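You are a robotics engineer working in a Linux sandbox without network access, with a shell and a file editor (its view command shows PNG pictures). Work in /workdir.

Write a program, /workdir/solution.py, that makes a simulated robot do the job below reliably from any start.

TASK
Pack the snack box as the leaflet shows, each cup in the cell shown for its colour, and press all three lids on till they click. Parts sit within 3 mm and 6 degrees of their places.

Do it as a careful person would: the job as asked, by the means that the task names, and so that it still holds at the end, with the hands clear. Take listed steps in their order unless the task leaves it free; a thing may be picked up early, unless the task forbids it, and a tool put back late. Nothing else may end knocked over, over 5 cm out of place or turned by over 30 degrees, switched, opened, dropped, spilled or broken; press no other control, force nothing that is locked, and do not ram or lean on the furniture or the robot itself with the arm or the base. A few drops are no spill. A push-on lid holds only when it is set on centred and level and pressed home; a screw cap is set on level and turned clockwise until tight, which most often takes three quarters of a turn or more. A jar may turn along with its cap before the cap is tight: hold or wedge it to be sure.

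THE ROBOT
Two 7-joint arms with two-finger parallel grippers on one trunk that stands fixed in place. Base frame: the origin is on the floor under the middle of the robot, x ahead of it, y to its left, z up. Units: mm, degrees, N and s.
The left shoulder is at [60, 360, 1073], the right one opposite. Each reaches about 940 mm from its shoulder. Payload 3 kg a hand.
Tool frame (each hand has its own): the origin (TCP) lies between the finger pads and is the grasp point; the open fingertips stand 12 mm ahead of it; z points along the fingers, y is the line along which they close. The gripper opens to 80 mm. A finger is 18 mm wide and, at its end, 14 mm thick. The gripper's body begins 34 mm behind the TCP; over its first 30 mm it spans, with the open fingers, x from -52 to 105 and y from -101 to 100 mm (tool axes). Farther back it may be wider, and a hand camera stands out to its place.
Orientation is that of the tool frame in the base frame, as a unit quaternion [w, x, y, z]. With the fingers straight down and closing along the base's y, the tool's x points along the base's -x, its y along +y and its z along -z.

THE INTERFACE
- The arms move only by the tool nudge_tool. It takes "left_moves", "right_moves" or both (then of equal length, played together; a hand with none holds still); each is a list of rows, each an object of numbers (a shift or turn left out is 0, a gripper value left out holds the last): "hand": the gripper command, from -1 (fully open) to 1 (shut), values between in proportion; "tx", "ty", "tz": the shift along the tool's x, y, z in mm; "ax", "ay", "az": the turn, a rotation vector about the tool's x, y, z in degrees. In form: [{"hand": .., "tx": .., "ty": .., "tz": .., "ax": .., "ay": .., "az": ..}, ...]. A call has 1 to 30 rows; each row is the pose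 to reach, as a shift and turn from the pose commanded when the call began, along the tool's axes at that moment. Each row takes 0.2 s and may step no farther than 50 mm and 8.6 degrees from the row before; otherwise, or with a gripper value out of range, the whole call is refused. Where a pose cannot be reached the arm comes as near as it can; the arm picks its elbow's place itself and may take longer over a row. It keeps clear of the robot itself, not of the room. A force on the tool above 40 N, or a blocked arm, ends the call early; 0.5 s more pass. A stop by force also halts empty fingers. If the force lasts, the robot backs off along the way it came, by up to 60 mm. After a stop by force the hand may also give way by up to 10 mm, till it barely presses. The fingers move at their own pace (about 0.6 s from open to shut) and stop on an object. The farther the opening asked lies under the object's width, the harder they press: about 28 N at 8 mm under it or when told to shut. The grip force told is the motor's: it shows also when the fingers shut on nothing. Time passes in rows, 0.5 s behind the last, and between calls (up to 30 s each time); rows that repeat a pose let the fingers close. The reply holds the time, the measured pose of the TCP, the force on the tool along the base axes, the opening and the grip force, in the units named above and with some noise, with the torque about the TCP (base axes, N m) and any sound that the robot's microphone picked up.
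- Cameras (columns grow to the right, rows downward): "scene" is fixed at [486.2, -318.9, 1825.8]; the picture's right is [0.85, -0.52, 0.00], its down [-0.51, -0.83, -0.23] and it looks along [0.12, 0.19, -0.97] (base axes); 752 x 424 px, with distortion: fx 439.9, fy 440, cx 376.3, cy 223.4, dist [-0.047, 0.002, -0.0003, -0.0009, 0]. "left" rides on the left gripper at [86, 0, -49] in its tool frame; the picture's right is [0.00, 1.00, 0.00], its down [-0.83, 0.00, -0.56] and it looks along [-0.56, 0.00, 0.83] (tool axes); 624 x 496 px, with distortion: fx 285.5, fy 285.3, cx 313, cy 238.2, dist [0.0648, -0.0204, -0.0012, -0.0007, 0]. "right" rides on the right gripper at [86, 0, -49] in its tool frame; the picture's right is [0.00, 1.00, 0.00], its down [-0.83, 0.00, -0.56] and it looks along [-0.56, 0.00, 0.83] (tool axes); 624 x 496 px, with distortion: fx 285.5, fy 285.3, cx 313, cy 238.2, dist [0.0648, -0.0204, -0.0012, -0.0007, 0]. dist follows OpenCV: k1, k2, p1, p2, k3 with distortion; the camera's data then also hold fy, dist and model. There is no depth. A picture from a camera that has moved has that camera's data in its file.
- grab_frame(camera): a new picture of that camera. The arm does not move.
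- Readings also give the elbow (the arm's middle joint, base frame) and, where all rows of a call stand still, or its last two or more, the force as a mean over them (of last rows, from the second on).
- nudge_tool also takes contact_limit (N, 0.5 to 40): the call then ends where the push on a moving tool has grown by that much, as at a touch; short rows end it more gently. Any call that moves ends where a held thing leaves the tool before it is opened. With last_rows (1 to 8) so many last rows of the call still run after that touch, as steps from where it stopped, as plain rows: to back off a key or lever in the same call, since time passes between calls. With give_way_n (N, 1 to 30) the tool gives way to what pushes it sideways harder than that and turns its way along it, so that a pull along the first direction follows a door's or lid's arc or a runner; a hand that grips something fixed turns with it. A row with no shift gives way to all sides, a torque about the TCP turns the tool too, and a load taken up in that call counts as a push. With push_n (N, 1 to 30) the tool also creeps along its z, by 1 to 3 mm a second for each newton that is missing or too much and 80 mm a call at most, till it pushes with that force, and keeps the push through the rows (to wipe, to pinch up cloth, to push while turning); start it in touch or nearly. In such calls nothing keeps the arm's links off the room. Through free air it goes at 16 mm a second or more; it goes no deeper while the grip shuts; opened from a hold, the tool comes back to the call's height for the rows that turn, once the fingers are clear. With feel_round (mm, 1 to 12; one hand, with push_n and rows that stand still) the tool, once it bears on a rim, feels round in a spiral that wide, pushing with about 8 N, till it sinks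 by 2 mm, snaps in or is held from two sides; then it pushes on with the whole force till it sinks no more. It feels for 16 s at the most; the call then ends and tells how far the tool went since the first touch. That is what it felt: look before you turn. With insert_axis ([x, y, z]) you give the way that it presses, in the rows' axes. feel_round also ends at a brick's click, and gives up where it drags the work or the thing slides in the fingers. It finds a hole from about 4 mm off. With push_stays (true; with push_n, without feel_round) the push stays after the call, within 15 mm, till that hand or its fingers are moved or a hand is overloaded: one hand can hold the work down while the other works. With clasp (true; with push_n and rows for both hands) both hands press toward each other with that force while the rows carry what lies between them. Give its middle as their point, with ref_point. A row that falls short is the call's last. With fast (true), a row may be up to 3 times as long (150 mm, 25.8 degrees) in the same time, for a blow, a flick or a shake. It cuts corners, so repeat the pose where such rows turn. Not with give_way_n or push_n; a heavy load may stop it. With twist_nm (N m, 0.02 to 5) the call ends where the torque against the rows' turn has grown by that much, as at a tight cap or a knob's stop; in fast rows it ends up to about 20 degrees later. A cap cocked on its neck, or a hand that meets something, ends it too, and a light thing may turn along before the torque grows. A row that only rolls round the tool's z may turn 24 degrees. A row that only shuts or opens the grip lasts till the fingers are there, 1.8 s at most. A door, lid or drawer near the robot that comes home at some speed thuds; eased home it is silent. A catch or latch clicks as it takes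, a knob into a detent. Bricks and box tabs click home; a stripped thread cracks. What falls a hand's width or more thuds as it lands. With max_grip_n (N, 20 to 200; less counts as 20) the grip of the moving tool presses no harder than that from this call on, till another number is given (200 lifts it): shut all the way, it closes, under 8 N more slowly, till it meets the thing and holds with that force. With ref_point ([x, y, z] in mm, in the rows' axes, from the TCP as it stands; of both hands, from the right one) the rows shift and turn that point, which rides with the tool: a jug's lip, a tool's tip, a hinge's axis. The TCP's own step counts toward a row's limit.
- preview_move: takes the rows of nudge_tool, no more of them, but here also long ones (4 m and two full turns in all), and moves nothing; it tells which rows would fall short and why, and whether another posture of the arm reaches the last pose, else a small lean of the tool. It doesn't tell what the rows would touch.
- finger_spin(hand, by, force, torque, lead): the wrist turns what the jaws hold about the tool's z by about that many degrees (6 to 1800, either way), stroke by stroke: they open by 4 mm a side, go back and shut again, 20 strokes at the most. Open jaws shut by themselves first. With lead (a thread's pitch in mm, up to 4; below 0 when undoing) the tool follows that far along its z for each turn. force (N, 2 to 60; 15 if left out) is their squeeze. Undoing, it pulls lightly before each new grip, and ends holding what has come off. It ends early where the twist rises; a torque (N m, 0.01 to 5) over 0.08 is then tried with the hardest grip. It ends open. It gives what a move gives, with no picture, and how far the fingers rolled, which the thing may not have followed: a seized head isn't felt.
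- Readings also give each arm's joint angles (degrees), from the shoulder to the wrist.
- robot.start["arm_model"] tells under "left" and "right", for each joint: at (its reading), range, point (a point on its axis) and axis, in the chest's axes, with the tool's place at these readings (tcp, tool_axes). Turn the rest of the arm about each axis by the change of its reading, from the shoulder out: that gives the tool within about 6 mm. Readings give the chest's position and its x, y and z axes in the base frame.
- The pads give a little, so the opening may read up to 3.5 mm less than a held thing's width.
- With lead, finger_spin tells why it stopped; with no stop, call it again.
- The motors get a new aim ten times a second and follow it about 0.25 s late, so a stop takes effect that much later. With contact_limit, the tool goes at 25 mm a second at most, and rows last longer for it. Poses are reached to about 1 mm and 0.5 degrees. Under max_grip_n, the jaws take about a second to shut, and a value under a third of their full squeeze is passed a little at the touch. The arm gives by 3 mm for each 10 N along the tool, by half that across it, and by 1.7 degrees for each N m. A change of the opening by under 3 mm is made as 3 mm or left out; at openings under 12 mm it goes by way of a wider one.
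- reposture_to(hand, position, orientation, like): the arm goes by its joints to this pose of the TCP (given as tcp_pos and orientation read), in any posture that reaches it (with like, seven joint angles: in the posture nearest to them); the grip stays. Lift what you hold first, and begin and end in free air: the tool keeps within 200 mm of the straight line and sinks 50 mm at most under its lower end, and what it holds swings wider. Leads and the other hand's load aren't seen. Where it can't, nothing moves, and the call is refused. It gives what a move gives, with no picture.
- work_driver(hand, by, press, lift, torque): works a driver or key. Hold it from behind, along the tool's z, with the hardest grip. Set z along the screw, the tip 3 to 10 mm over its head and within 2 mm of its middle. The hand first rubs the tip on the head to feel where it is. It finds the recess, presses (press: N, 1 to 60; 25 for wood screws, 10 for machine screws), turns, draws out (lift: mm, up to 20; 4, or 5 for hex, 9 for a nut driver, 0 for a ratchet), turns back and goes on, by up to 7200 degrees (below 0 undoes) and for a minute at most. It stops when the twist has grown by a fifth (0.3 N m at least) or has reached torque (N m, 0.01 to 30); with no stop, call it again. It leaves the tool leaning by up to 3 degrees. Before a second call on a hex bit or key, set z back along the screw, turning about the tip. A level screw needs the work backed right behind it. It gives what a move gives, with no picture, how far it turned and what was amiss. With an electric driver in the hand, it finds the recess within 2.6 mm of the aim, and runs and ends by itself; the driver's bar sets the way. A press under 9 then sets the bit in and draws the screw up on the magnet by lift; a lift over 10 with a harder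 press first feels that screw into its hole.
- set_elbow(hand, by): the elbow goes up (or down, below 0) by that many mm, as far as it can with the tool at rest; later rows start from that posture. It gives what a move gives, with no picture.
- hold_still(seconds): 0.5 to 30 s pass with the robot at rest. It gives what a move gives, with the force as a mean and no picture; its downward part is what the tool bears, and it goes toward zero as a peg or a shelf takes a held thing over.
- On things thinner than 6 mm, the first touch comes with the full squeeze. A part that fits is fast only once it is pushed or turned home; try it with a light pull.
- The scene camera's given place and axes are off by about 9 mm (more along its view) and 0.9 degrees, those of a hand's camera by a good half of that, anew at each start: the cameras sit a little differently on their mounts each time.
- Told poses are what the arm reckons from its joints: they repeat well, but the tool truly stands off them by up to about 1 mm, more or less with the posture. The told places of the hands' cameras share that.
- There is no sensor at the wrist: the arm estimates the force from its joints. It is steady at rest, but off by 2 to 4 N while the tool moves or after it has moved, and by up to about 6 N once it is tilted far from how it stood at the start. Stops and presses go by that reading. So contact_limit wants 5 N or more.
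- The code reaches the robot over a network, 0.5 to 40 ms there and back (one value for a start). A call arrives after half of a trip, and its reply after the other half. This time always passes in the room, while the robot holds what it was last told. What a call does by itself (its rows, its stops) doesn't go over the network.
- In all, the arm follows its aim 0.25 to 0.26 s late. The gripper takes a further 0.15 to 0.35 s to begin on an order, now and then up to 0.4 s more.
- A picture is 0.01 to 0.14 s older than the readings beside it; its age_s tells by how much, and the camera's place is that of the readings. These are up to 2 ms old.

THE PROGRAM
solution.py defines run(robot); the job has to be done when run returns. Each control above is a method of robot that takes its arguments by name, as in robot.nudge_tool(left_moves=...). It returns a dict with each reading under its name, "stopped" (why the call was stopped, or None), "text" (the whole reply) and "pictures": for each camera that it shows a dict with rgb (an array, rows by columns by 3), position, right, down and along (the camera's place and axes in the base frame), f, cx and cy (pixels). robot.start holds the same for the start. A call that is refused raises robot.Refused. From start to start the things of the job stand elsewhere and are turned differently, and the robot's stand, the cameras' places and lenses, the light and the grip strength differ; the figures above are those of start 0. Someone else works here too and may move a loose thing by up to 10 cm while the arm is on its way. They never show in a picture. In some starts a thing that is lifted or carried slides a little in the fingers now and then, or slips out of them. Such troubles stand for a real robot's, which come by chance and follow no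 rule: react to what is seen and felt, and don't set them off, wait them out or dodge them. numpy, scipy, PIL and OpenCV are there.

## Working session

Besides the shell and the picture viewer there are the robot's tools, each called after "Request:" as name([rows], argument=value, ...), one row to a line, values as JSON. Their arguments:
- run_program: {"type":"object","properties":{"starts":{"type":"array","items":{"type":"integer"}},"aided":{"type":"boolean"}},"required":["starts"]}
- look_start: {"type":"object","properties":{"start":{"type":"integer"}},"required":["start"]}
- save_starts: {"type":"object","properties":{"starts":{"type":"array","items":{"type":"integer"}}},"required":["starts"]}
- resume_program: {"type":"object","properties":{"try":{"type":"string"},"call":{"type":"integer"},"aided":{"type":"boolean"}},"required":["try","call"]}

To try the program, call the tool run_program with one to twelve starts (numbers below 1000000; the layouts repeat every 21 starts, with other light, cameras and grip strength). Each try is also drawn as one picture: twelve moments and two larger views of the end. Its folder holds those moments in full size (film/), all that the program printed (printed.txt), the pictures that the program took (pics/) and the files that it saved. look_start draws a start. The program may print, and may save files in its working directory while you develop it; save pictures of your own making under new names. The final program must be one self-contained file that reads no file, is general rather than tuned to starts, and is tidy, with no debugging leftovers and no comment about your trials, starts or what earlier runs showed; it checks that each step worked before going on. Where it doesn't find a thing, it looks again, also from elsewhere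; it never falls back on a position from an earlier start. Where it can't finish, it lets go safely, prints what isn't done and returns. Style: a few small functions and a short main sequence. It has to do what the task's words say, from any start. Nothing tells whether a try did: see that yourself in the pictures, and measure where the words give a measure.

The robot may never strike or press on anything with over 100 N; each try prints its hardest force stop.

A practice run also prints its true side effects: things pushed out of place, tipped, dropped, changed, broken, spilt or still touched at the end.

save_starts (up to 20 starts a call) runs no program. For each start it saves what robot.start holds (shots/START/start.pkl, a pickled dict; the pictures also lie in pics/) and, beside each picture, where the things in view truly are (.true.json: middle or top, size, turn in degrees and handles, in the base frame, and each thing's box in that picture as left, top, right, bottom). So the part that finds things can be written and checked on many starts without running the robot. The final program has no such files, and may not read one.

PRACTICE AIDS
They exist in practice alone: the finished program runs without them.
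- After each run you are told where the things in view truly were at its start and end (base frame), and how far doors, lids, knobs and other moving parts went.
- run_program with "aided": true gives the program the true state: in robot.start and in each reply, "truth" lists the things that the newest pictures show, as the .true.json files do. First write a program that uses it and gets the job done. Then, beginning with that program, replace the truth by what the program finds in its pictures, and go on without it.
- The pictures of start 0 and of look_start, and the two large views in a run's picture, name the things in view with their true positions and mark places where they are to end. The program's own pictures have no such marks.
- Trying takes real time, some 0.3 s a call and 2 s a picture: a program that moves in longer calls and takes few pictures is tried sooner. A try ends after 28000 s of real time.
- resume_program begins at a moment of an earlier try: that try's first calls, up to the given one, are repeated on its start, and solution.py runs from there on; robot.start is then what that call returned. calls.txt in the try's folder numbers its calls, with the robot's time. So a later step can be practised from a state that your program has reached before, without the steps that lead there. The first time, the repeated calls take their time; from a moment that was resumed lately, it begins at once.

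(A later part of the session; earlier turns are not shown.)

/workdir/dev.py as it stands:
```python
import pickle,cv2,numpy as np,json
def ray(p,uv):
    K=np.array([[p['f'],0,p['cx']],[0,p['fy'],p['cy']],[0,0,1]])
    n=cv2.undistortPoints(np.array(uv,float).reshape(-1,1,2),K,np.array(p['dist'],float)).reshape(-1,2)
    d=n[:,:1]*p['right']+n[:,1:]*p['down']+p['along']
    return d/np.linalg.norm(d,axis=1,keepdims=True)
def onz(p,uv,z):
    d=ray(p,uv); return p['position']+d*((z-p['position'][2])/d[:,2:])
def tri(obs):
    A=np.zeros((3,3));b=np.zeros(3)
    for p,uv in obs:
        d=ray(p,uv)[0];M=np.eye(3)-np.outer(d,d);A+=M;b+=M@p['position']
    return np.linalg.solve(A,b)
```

View /workdir/tmp/a.jpg

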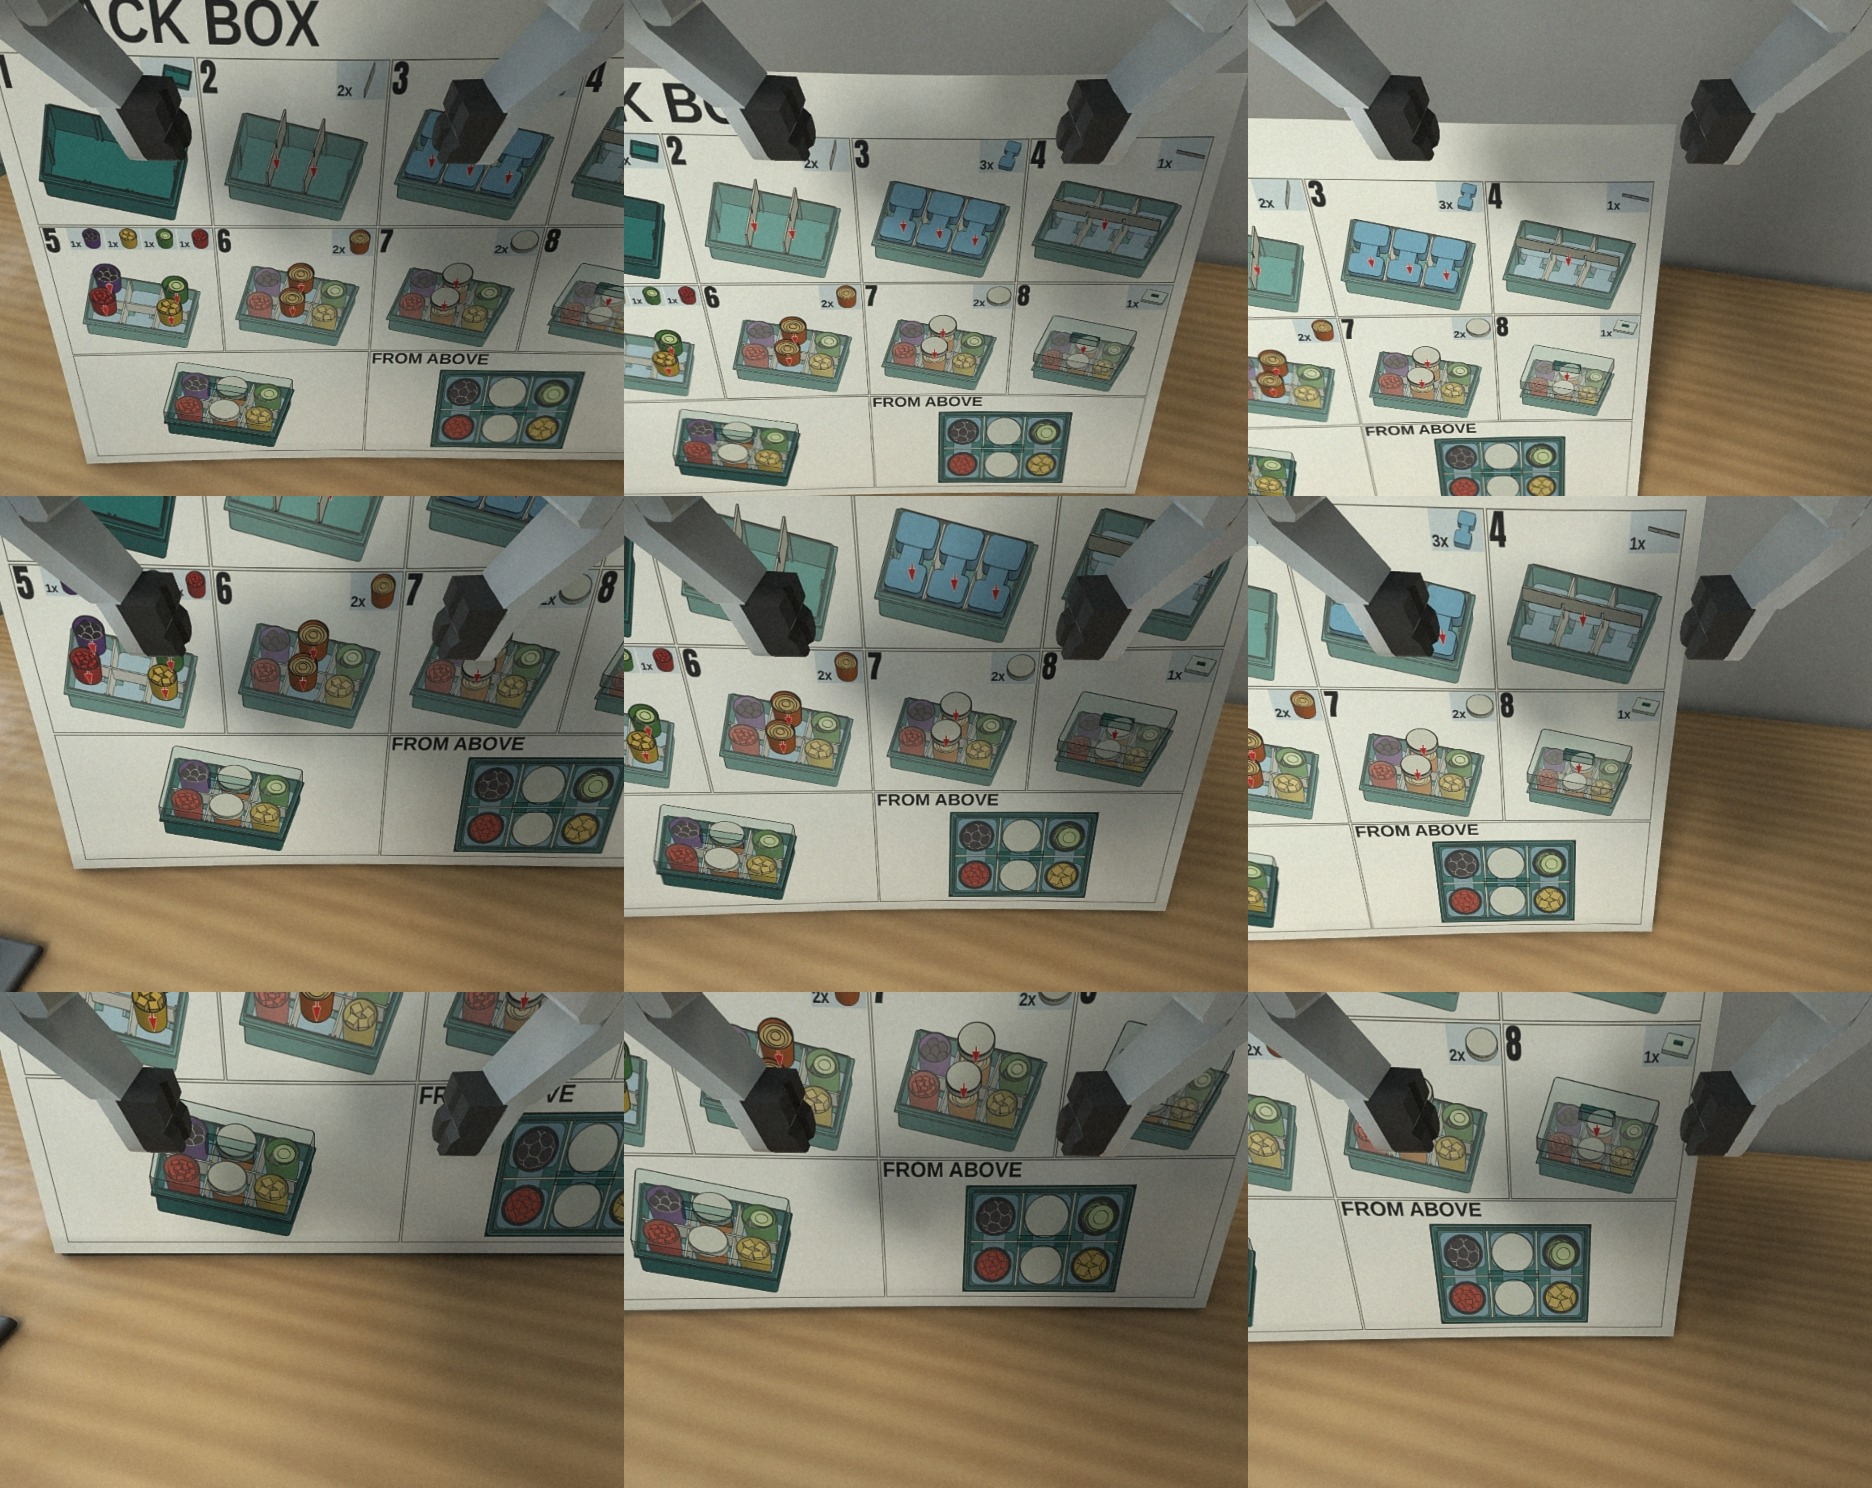

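View /workdir/tmp/b.jpg

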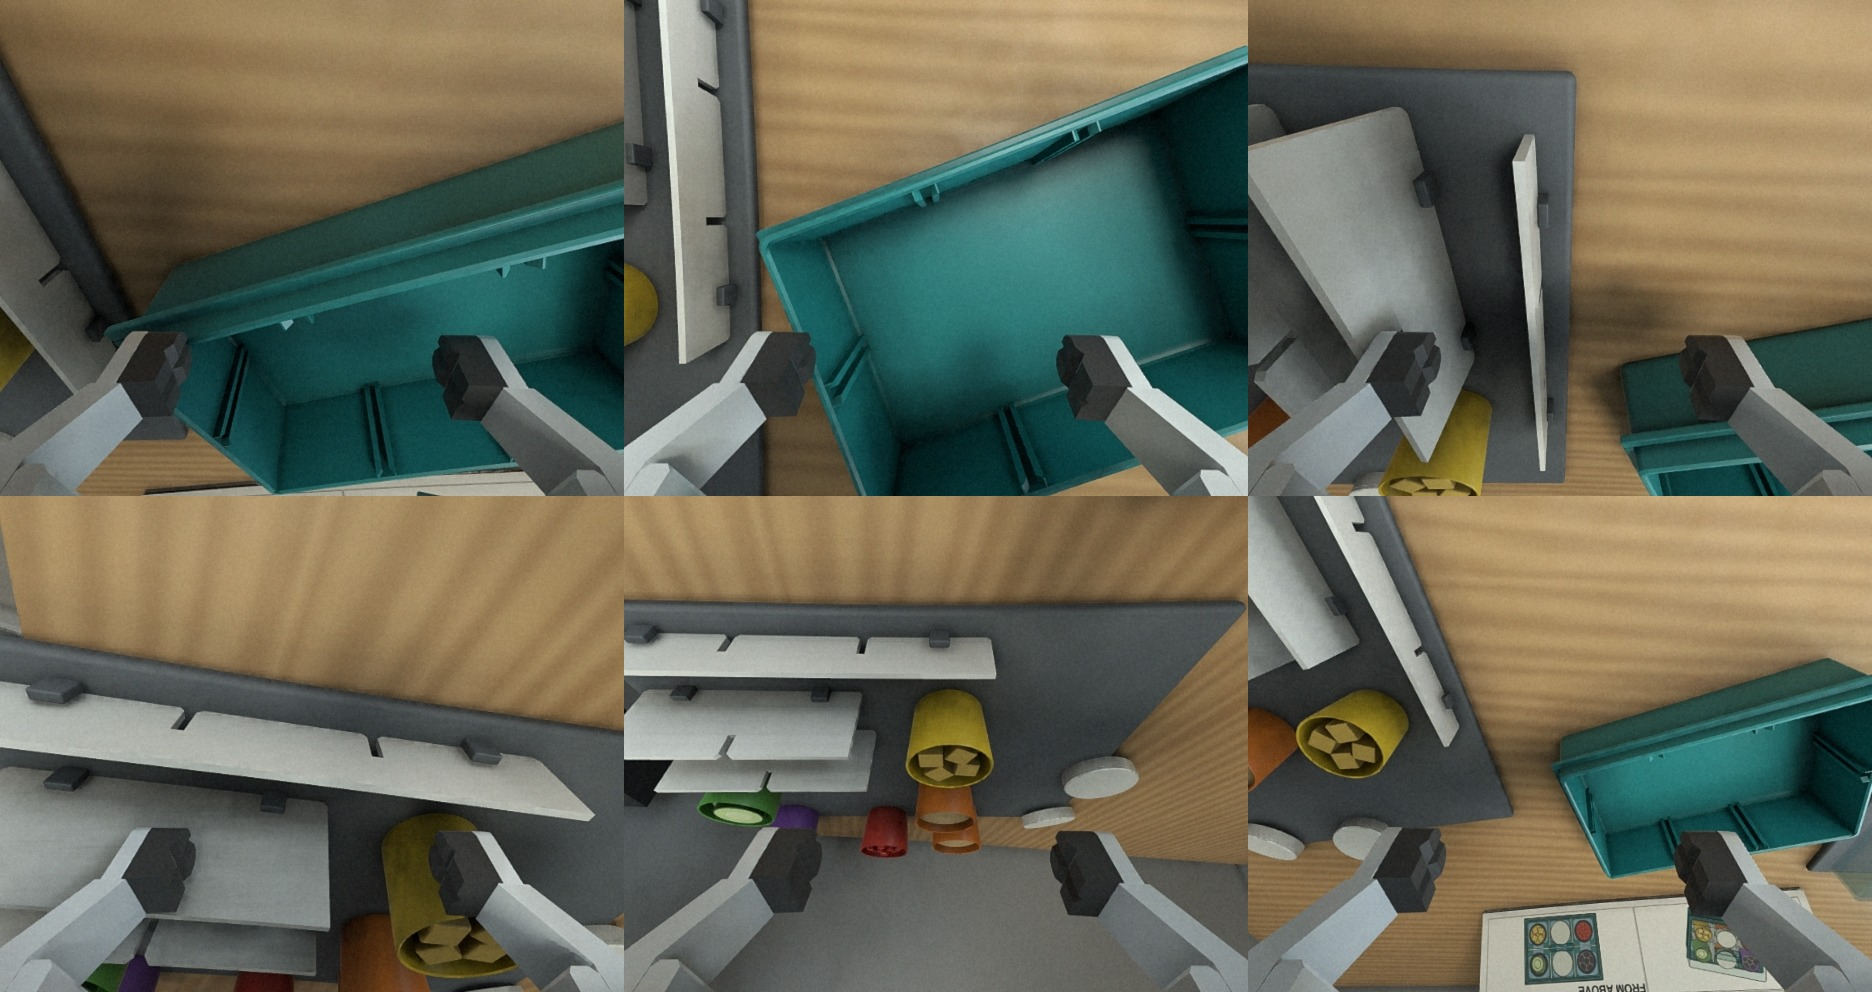

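```bash
cd /workdir; cat > base.py <<'E'
import numpy as np, cv2, pickle
from scipy.spatial.transform import Rotation as Rot

def down(yaw, pitch=0.0, roll=0.0):
    return Rot.from_euler('ZYX', [yaw, 180+pitch, roll], degrees=True).as_matrix()

class Arm:
    def __init__(s, robot, side):
        s.robot, s.side = robot, side
        s.take(robot.start)
    def take(s, r):
        s.r = r
        s.p = np.array(r[s.side + '_tcp_pos'], float)
        q = r[s.side + '_orientation']
        s.R = Rot.from_quat([q[1], q[2], q[3], q[0]]).as_matrix()
        s.force = np.array(r[s.side + '_contact_force'], float)
        s.opening = r[s.side + '_opening']
    def rows(s, p, R, step=40, turn=8, hand=None, hold=0):
        d = s.R.T @ (np.asarray(p, float) - s.p)
        a = Rot.from_matrix(s.R.T @ R).as_rotvec(degrees=True)
        n = int(max(1, np.ceil(np.linalg.norm(d) / step), np.ceil(np.linalg.norm(a) / turn)))
        out = []
        for k in list(range(1, n + 1)) + [n] * hold:
            row = dict(zip(('tx', 'ty', 'tz', 'ax', 'ay', 'az'), map(float, np.r_[d, a] * k / n)))
            if hand is not None: row['hand'] = hand
            out.append(row)
        return out
    def move(s, p, R=None, step=40, turn=8, hand=None, hold=0, **kw):
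        R = s.R if R is None else R
        while True:
            rows = s.rows(p, R, step, turn, hand, hold)
            r = s.robot.nudge_tool(**{s.side + '_moves': rows[:30]}, **kw)
            s.take(r)
            if r['stopped'] or len(rows) <= 30: return r
    def grip(s, mm, **kw):
        r = s.robot.nudge_tool(**{s.side + '_moves': [{'hand': float(np.clip(1-mm/40,-1,1))}]*3}, **kw)
        s.take(r); return r
    def look(s):
        r = s.robot.grab_frame(camera=s.side)
        p = r['pictures'][s.side]
        s.take(r)
        p['tcp'], p['R'], p['side'], p['opening'], p['truth'] = s.p, s.R, s.side, s.opening, r.get('truth')
        return p
    def aim(s, target, yaw, pitch, dist):
        R = down(yaw, pitch)
        return np.asarray(target, float) - R @ (np.array([86, 0, -49]) + dist * np.array([-.56, 0, .83])), R
E
cat > ex2.py <<'E'
def run(robot):
    L,Rr=Arm(robot,'left'),Arm(robot,'right')
    pics=[]
    def shot(a,p,R,hand=None):
        if p[2]<840: p=np.array([p[0],p[1],840])
        r=a.move(p,R,hand=hand,hold=2)
        print(len(pics),np.round(p),'->',a.p,r['stopped'],[k for k in r if 'reach' in k])
        pics.append(a.look())
    L.move([400,480,1050])
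    box=[518,10,780]
    for yaw,pitch,d in [(20,0,330),(20,25,300),(20,25,200),(65,10,230),(110,0,220),(110,25,230),(155,10,230),(200,10,220),(110,10,320),(20,0,220),(-25,10,230),(-70,10,220),(-70,30,300)]:
        shot(Rr,*Rr.aim(box,yaw,pitch,d))
    Rr.move([500,-200,1000],down(0))
    for t,yaw,pitch,d in [([430,-200,770],0,25,220),([430,-200,770],-70,0,200),([430,-200,770],-70,20,200),([430,-200,770],70,10,200),([450,-350,780],0,25,260),([450,-350,780],60,10,220),([600,-340,770],0,25,200),([600,-340,770],60,0,180),([600,-340,770],-60,0,180)]:
        shot(Rr,*Rr.aim(t,yaw,pitch,d))
    Rr.move([400,-480,1050],down(0))
    for yaw,pitch,d in [(20,0,330),(20,25,230),(-30,10,230),(-70,10,220),(-115,10,230),(-160,10,230),(-70,25,300),(65,10,240)]:
        shot(L,*L.aim(box,yaw,pitch,d))
    L.move([500,250,1000],down(0))
    for t,yaw,pitch,d in [([421,308,770],0,30,250),([421,308,770],0,10,170),([421,308,770],70,10,200),([421,308,770],-70,10,200),([593,307,790],-80,0,200),([593,307,790],0,0,200),([593,307,790],0,30,230),([593,307,790],70,10,230)]:
        shot(L,*L.aim(t,yaw,pitch,d))
    # look at the other hand's fingers
    L.move([400,300,1000],down(-90,-10))
    Rr.move([480,-40,900],down(90))
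    shot(L,np.array([480,130,960]),down(-90,-10))
    shot(L,np.array([480,120,920]),down(-90,-25))
    Rr.grip(28)
    shot(L,np.array([480,110,900]),down(-90,-35))
    shot(L,np.array([520,110,900]),down(-105,-35))
    pics.append(Rr.look())
    Rr.grip(0)
    pics.append(Rr.look())
    pickle.dump(pics,open('pics.pkl','wb'))
E
cat base.py ex2.py > solution.py; python3 -c "
from base import *
print(down(0),down(30,20), Rot.from_euler('z',30,degrees=True).as_matrix()@np.diag([-1,1,-1])@Rot.from_euler('y',20,degrees=True).as_matrix())"
```

```text
[[-1.0000000e+00  0.0000000e+00  1.2246468e-16]
 [ 0.0000000e+00  1.0000000e+00  0.0000000e+00]
 [-1.2246468e-16  0.0000000e+00 -1.0000000e+00]] [[-0.81379768 -0.5        -0.29619813]
 [-0.46984631  0.8660254  -0.17101007]
 [ 0.34202014  0.         -0.93969262]] [[-0.81379768 -0.5        -0.29619813]
 [-0.46984631  0.8660254  -0.17101007]
 [ 0.34202014  0.         -0.93969262]]
```

Request:
run_program(starts=[12], aided=true)

```text
start 12: the program crashed; ended at 4 s after 3 calls; force stops 0; side effects: none; picture: runs/004_start12/film.png
truly, at the start (base frame, mm): snack box middle [518.0, 10.0, 767.0], turned 111.0 degrees; cooling block middle [421.0, 396.0, 758.0], turned -90.0 degrees; cooling block middle [421.0, 308.0, 758.0], turned -90.0 degrees; cooling block middle [421.0, 220.0, 758.0], turned -90.0 degrees; short divider middle [410.0, -195.0, 772.0], turned 0.0 degrees; short divider middle [410.0, -235.0, 772.0], turned 0.0 degrees; long divider middle [450.0, -155.0, 762.0], turned 0.0 degrees; pepper cup middle [461.0, -399.0, 770.0], turned -55.0 degrees; cucumber cup middle [364.0, -288.0, 770.0], turned -85.0 degrees; cheese cup middle [528.0, -213.0, 770.0], turned -70.0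 degrees; olive cup middle [357.0, -395.0, 770.0], turned -28.0 degrees; hummus pot middle [527.0, -307.0, 770.0], turned 167.0 degrees; hummus pot middle [540.0, -380.0, 770.0], turned -90.0 degrees; dip lid middle [663.0, -297.0, 754.0], turned -12.0 degrees; dip lid middle [646.0, -398.0, 753.0], turned -101.0 degrees; snack box lid middle [593.0, 307.0, 778.0], turned -90.0 degrees
truly, at the end (base frame, mm): snack box middle [518.0, 10.0, 767.0], turned 111.0 degrees; cooling block middle [421.0, 396.0, 758.0], turned -90.0 degrees; cooling block middle [421.0, 308.0, 758.0], turned -90.0 degrees; cooling block middle [421.0, 220.0, 758.0], turned -90.0 degrees; short divider middle [410.0, -195.0, 772.0], turned 0.0 degrees; short divider middle [410.0, -235.0, 772.0], turned 0.0 degrees; long divider middle [450.0, -155.0, 762.0], turned 0.0 degrees; pepper cup middle [461.0, -399.0, 770.0], turned -55.0 degrees; cucumber cup middle [364.0, -288.0, 770.0], turned -85.0 degrees; cheese cup middle [528.0, -213.0, 770.0], turned -70.0 degrees; olive cup middle [357.0, -395.0, 770.0], turned -28.0 degrees; hummus pot middle [527.0, -307.0, 770.0], turned 167.0 degrees; hummus pot middle [540.0, -380.0, 770.0], turned -90.0 degrees; dip lid middle [663.0, -297.0, 754.0], turned -12.0 degrees; dip lid middle [646.0, -398.0, 753.0], turned -101.0 degrees; snack box lid middle [593.0, 307.0, 778.0], turned -90.0 degrees
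0 [ 425.  -24. 1005.] -> [ 424.8  -24.1 1004.8] None []
Traceback (most recent call last):
  File "solution.py", line 58, in run
    shot(Rr,*Rr.aim(box,yaw,pitch,d))
    ~~~~^^^^^^^^^^^^^^^^^^^^^^^^^^^^^
  File "solution.py", line 54, in shot
    pics.append(a.look())
                ~~~~~~^^
  File "solution.py", line 41, in look
    s.take(r)
    ~~~~~~^^^
  File "solution.py", line 13, in take
    s.p = np.array(r[s.side + '_tcp_pos'], float)
                   ~^^^^^^^^^^^^^^^^^^^^^
KeyError: 'right_tcp_pos'
```

```bash
cd /workdir; python3 - <<'E'
s=open('base.py').read()
s=s.replace("        s.take(r)\n        p['tcp']","        p['tcp']")
open('base.py','w').write(s)
E
cat base.py ex2.py > solution.py
```

```text
(no output)
```

Request:
run_program(starts=[12], aided=true)

```text
start 12: the program ran to its end; ended at 123 s after 94 calls; force stops 0; side effects: none; picture: runs/005_start12/film.png
truly, at the start (base frame, mm): snack box middle [518.0, 10.0, 767.0], turned 111.0 degrees; cooling block middle [421.0, 396.0, 758.0], turned -90.0 degrees; cooling block middle [421.0, 308.0, 758.0], turned -90.0 degrees; cooling block middle [421.0, 220.0, 758.0], turned -90.0 degrees; short divider middle [410.0, -195.0, 772.0], turned 0.0 degrees; short divider middle [410.0, -235.0, 772.0], turned 0.0 degrees; long divider middle [450.0, -155.0, 762.0], turned 0.0 degrees; pepper cup middle [461.0, -399.0, 770.0], turned -55.0 degrees; cucumber cup middle [364.0, -288.0, 770.0], turned -85.0 degrees; cheese cup middle [528.0, -213.0, 770.0], turned -70.0 degrees; olive cup middle [357.0, -395.0, 770.0], turned -28.0 degrees; hummus pot middle [527.0, -307.0, 770.0], turned 167.0 degrees; hummus pot middle [540.0, -380.0, 770.0], turned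 -90.0 degrees; dip lid middle [663.0, -297.0, 754.0], turned -12.0 degrees; dip lid middle [646.0, -398.0, 753.0], turned -101.0 degrees; snack box lid middle [593.0, 307.0, 778.0], turned -90.0 degrees
truly, at the end (base frame, mm): snack box middle [518.0, 10.0, 767.0], turned 111.0 degrees; cooling block middle [421.0, 396.0, 758.0], turned -90.0 degrees; cooling block middle [421.0, 308.0, 758.0], turned -90.0 degrees; cooling block middle [421.0, 220.0, 758.0], turned -90.0 degrees; short divider middle [410.0, -195.0, 772.0], turned 0.0 degrees; short divider middle [410.0, -235.0, 772.0], turned 0.0 degrees; long divider middle [450.0, -155.0, 762.0], turned 0.0 degrees; pepper cup middle [461.0, -399.0, 770.0], turned -55.0 degrees; cucumber cup middle [364.0, -288.0, 770.0], turned -85.0 degrees; cheese cup middle [528.0, -213.0, 770.0], turned -70.0 degrees; olive cup middle [357.0, -395.0, 770.0], turned -28.0 degrees; hummus pot middle [527.0, -307.0, 770.0], turned 167.0 degrees; hummus pot middle [540.0, -380.0, 770.0], turned -90.0 degrees; dip lid middle [663.0, -297.0, 754.0], turned -12.0 degrees; dip lid middle [646.0, -398.0, 753.0], turned -101.0 degrees; snack box lid middle [593.0, 307.0, 778.0], turned -90.0 degrees
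0 [ 425.  -24. 1005.] -> [ 424.7  -23.7 1004.6] None []
1 [528.  13. 996.] -> [528.   13.2 996.3] None []
2 [542.  19. 897.] -> [542.1  19.2 896.3] None []
3 [511.  -6. 927.] -> [510.5  -6.  927.6] None []
4 [531. -25. 914.] -> [530.7 -25.1 913.9] None []
5 [511.  30. 927.] -> [510.7  29.6 926.4] None []
6 [534.   3. 927.] -> [534.    2.7 927.6] None []
7 [531.  15. 918.] -> [530.6  14.9 917.8] None []
8 [ 537.  -41. 1009.] -> [ 536.   -41.4 1009.1] None []
9 [483.  -3. 914.] -> [483.   -2.7 914.2] None []
10 [502.  17. 927.] -> [501.8  17.7 927.1] None []
11 [513.  23. 918.] -> [513.4  22.9 917.4] None []
12 [528. -17. 994.] -> [527.3 -17.4 994.3] None []
13 [ 453. -200.  907.] -> [ 452.9 -200.1  906.7] None []
14 [ 421. -176.  887.] -> [ 421.6 -175.2  887. ] None []
15 [ 435. -215.  889.] -> [ 435.1 -214.4  889.1] None []
16 [ 428. -205.  890.] -> [ 428.2 -205.5  889.7] None []
17 [ 466. -350.  956.] -> [ 466.2 -350.   956.5] None []
18 [ 443. -362.  918.] -> [ 443.4 -361.3  917.9] None []
19 [ 626. -340.  887.] -> [ 625.3 -340.2  887. ] None []
20 [ 593. -353.  870.] -> [ 592.5 -352.5  870.2] None []
21 [ 593. -327.  870.] -> [ 593.3 -327.7  870.7] None []
22 [ 425.  -24. 1005.] -> [ 425.3  -24.  1002.4] None []
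23 [538.  17. 927.] -> [538.   17.1 926.8] None []
24 [503.  19. 927.] -> [502.9  19.  927.6] None []
25 [513.  23. 918.] -> [513.2  22.1 918. ] None []
26 [525.  26. 927.] -> [525.8  26.4 927. ] None []
27 [534.  16. 927.] -> [534.6  16.  927.4] None []
28 [521.   0. 996.] -> [5.214e+02 4.000e-01 9.963e+02] None []
29 [509. -10. 936.] -> [508.6 -10.  936.7] None []
30 [453. 308. 934.] -> [453.3 308.3 934.7] None []
31 [428. 308. 862.] -> [428.1 308.  861.7] None []
32 [419. 303. 890.] -> [419.4 303.1 889.3] None []
33 [419. 313. 890.] -> [418.8 313.1 889.9] None []
34 [588. 333. 907.] -> [588.4 331.6 907.2] None []
35 [567. 307. 907.] -> [566.9 307.4 907.8] None []
36 [627. 307. 934.] -> [626.7 307.1 933.9] None []
37 [587. 291. 937.] -> [587.5 290.6 937.2] None []
38 [480 130 960] -> [481.2 129.8 960.1] None []
39 [480 120 920] -> [479.7 120.7 920. ] None []
40 [480 110 900] -> [480.8 109.9 900.4] None []
41 [520 110 900] -> [519.5 110.2 899.3] None []
```

```bash
cd /workdir; cat >> dev.py <<'E'
def sheet(ims,name,nc=3,scale=1,labels=None):
    out=[]
    for k,im in enumerate(ims):
        im=np.ascontiguousarray(im[:,:,::-1])
        if scale!=1: im=cv2.resize(im,None,fx=scale,fy=scale,interpolation=cv2.INTER_AREA if scale<1 else cv2.INTER_CUBIC)
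        cv2.putText(im,str(labels[k] if labels is not None else k),(4,18),0,0.6,(0,255,255),2); out.append(im)
    while len(out)%nc: out.append(out[0]*0)
    cv2.imwrite('/workdir/tmp/'+name,np.vstack([np.hstack(out[j:j+nc]) for j in range(0,len(out),nc)]),[1,90])
E
python3 - <<'E'
from dev import *
P=pickle.load(open('runs/005_start12/pics.pkl','rb'))
sheet([p['rgb'] for p in P],'a.jpg',7,0.42)
for p in P[::3]: print(p['side'],np.round(p['R'].T@(p['position']-p['tcp']),1),np.round(p['R'].T@p['along'],4),np.round(p['R'].T@p['right'],4))
E
```

```text
right [ 85.5   0.1 -48.8] [-0.5621 -0.0011  0.827 ] [-2.700e-03  9.999e-01 -6.000e-04]
right [ 85.2  -0.3 -48.3] [-5.620e-01 -6.000e-04  8.272e-01] [-0.0038  0.9999 -0.0018]
right [ 86.3  -0.7 -48.3] [-5.619e-01 -6.000e-04  8.272e-01] [-0.0027  1.0001 -0.0011]
right [ 85.3   0.5 -48.5] [-0.5609 -0.0024  0.8279] [-0.0027  1.      0.001 ]
right [ 86.2   0.7 -48.7] [-5.620e-01 -8.000e-04  8.272e-01] [-1.6e-03  1.0e+00 -1.0e-04]
right [ 86.1   0.5 -48.3] [-0.5633 -0.0011  0.8263] [-0.0037  1.     -0.0011]
right [ 85.2  -0.2 -48.8] [-0.5623 -0.0009  0.827 ] [-2.5e-03  1.0e+00 -7.0e-04]
right [ 86.3   0.6 -48.3] [-0.5632 -0.0014  0.8264] [-2.8e-03  1.0e+00 -2.0e-04]
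left [ 85.3   0.1 -48.4] [-0.5629 -0.0014  0.8265] [-0.0025  1.     -0.    ]
left [ 86.5   0.6 -48.1] [-0.5622 -0.0011  0.8269] [-3.1e-03  1.0e+00 -7.0e-04]
left [ 84.9  -0.3 -49.1] [-5.626e-01 -2.000e-04  8.267e-01] [-0.0035  1.     -0.0022]
left [ 85.4   0.2 -48.4] [-5.617e-01  3.000e-04  8.273e-01] [-0.0022  1.     -0.0019]
left [ 85.   -0.1 -49.2] [-0.5619 -0.0014  0.8272] [-2.6e-03  1.0e+00 -2.0e-04]
left [ 86.    0.8 -48.5] [-0.5625 -0.0009  0.8269] [-1.9e-03  1.0e+00 -3.0e-04]
right [ 85.   -0.8 -48.1] [-5.635e-01 -5.000e-04  8.261e-01] [-9.e-04  1.e+00 -0.e+00]
```

View /workdir/tmp/a.jpg

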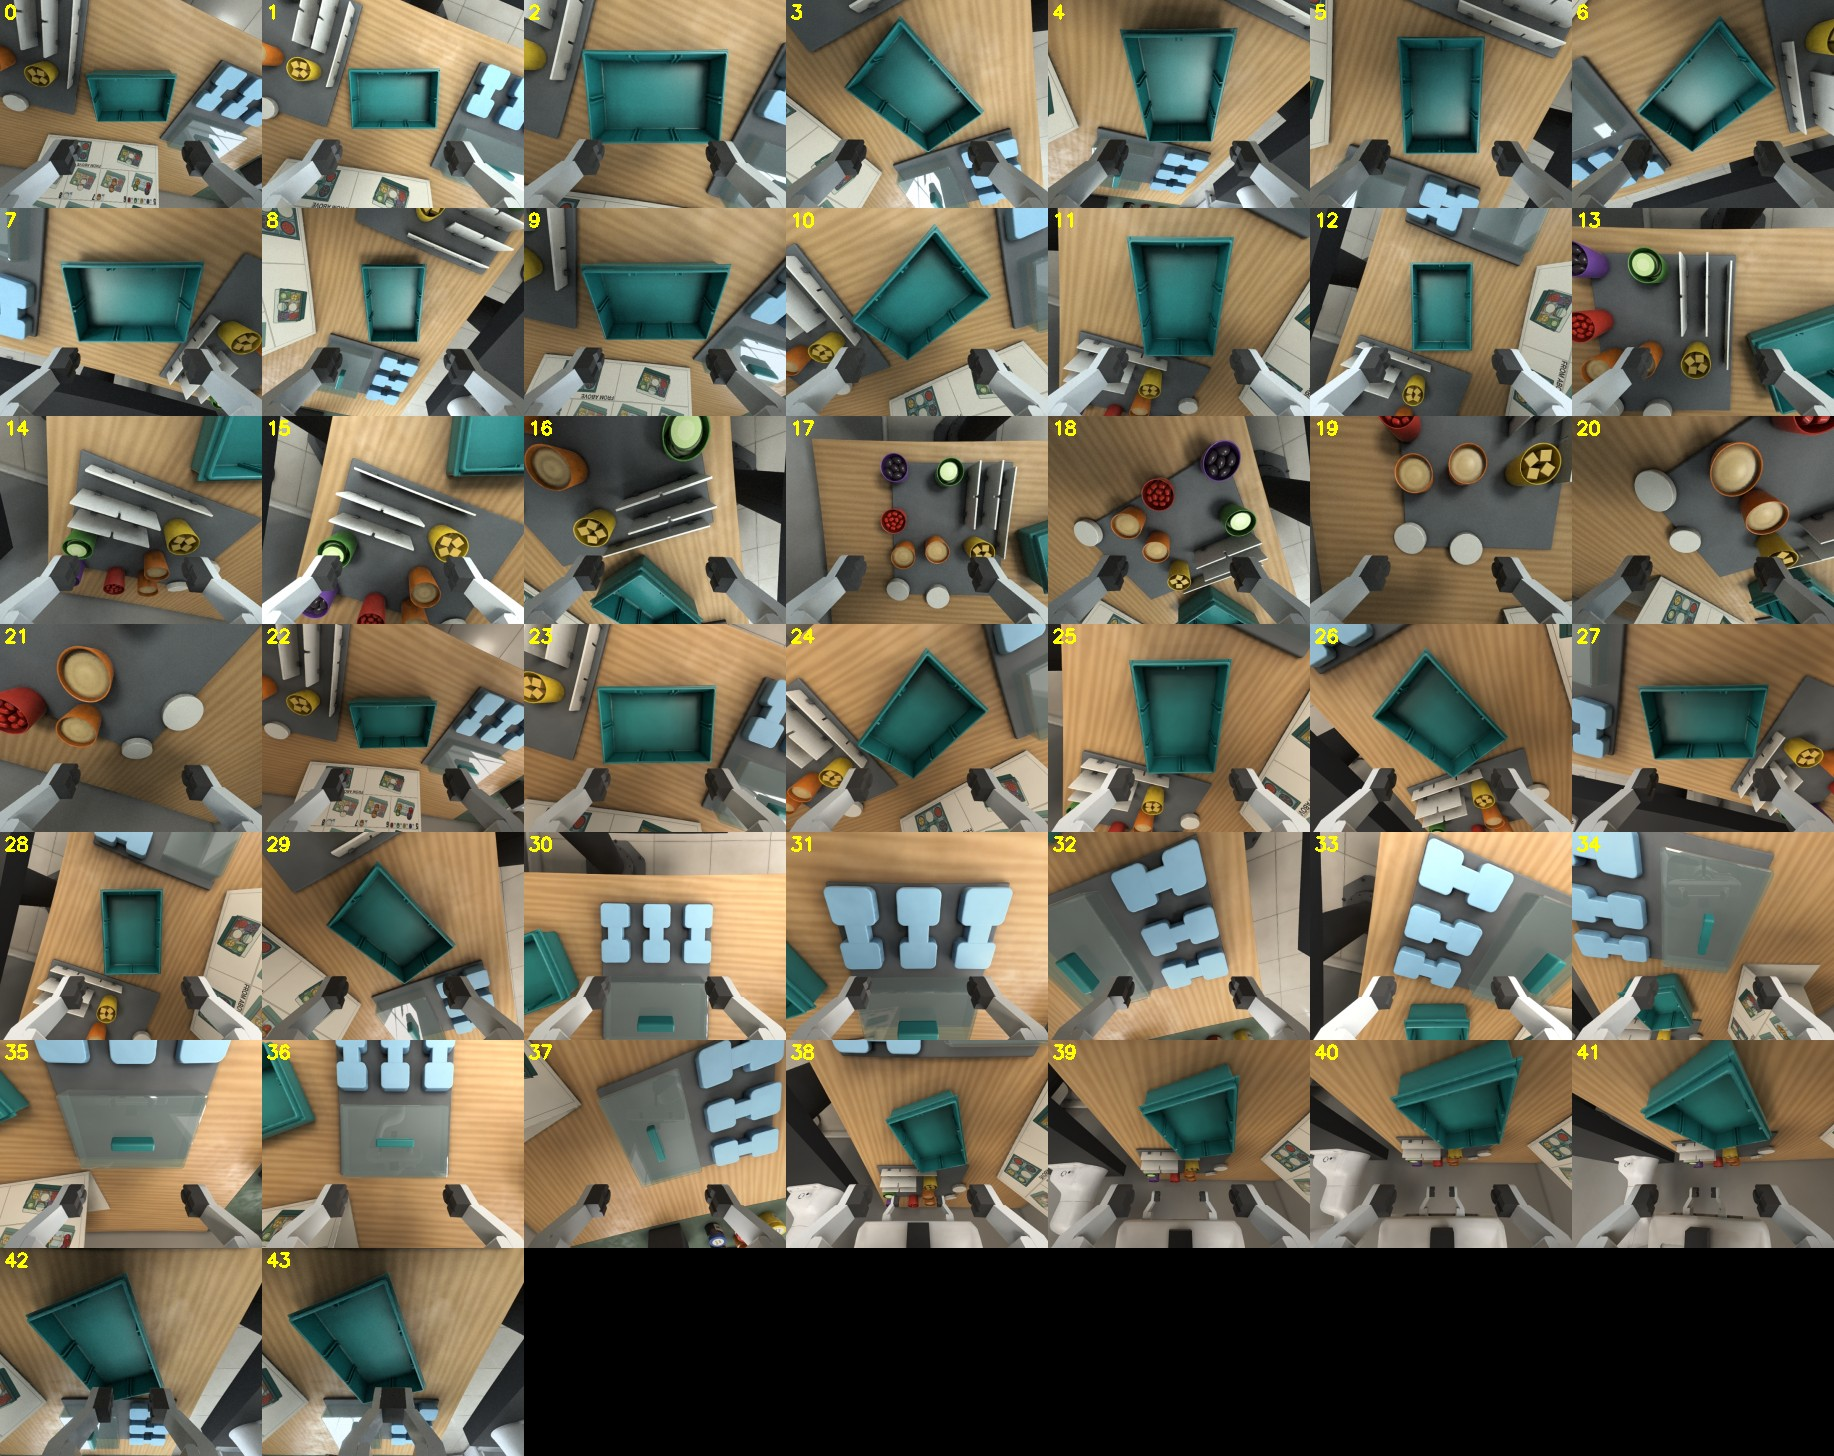

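```bash
cd /workdir; python3 - <<'E'
from dev import *
P=pickle.load(open('runs/005_start12/pics.pkl','rb'))
sheet([P[2]['rgb'][80:380,110:530]],'a.jpg',1,4)
sheet([P[40]['rgb'][300:496,210:420],P[39]['rgb'][300:496,210:420],P[42]['rgb'][300:496,210:420]],'b.jpg',3,3)
sheet([P[i]['rgb'] for i in (34,35,40,14,19,31)],'c.jpg',3,1,labels=(34,35,40,14,19,31))
E
```

```text
(no output)
```

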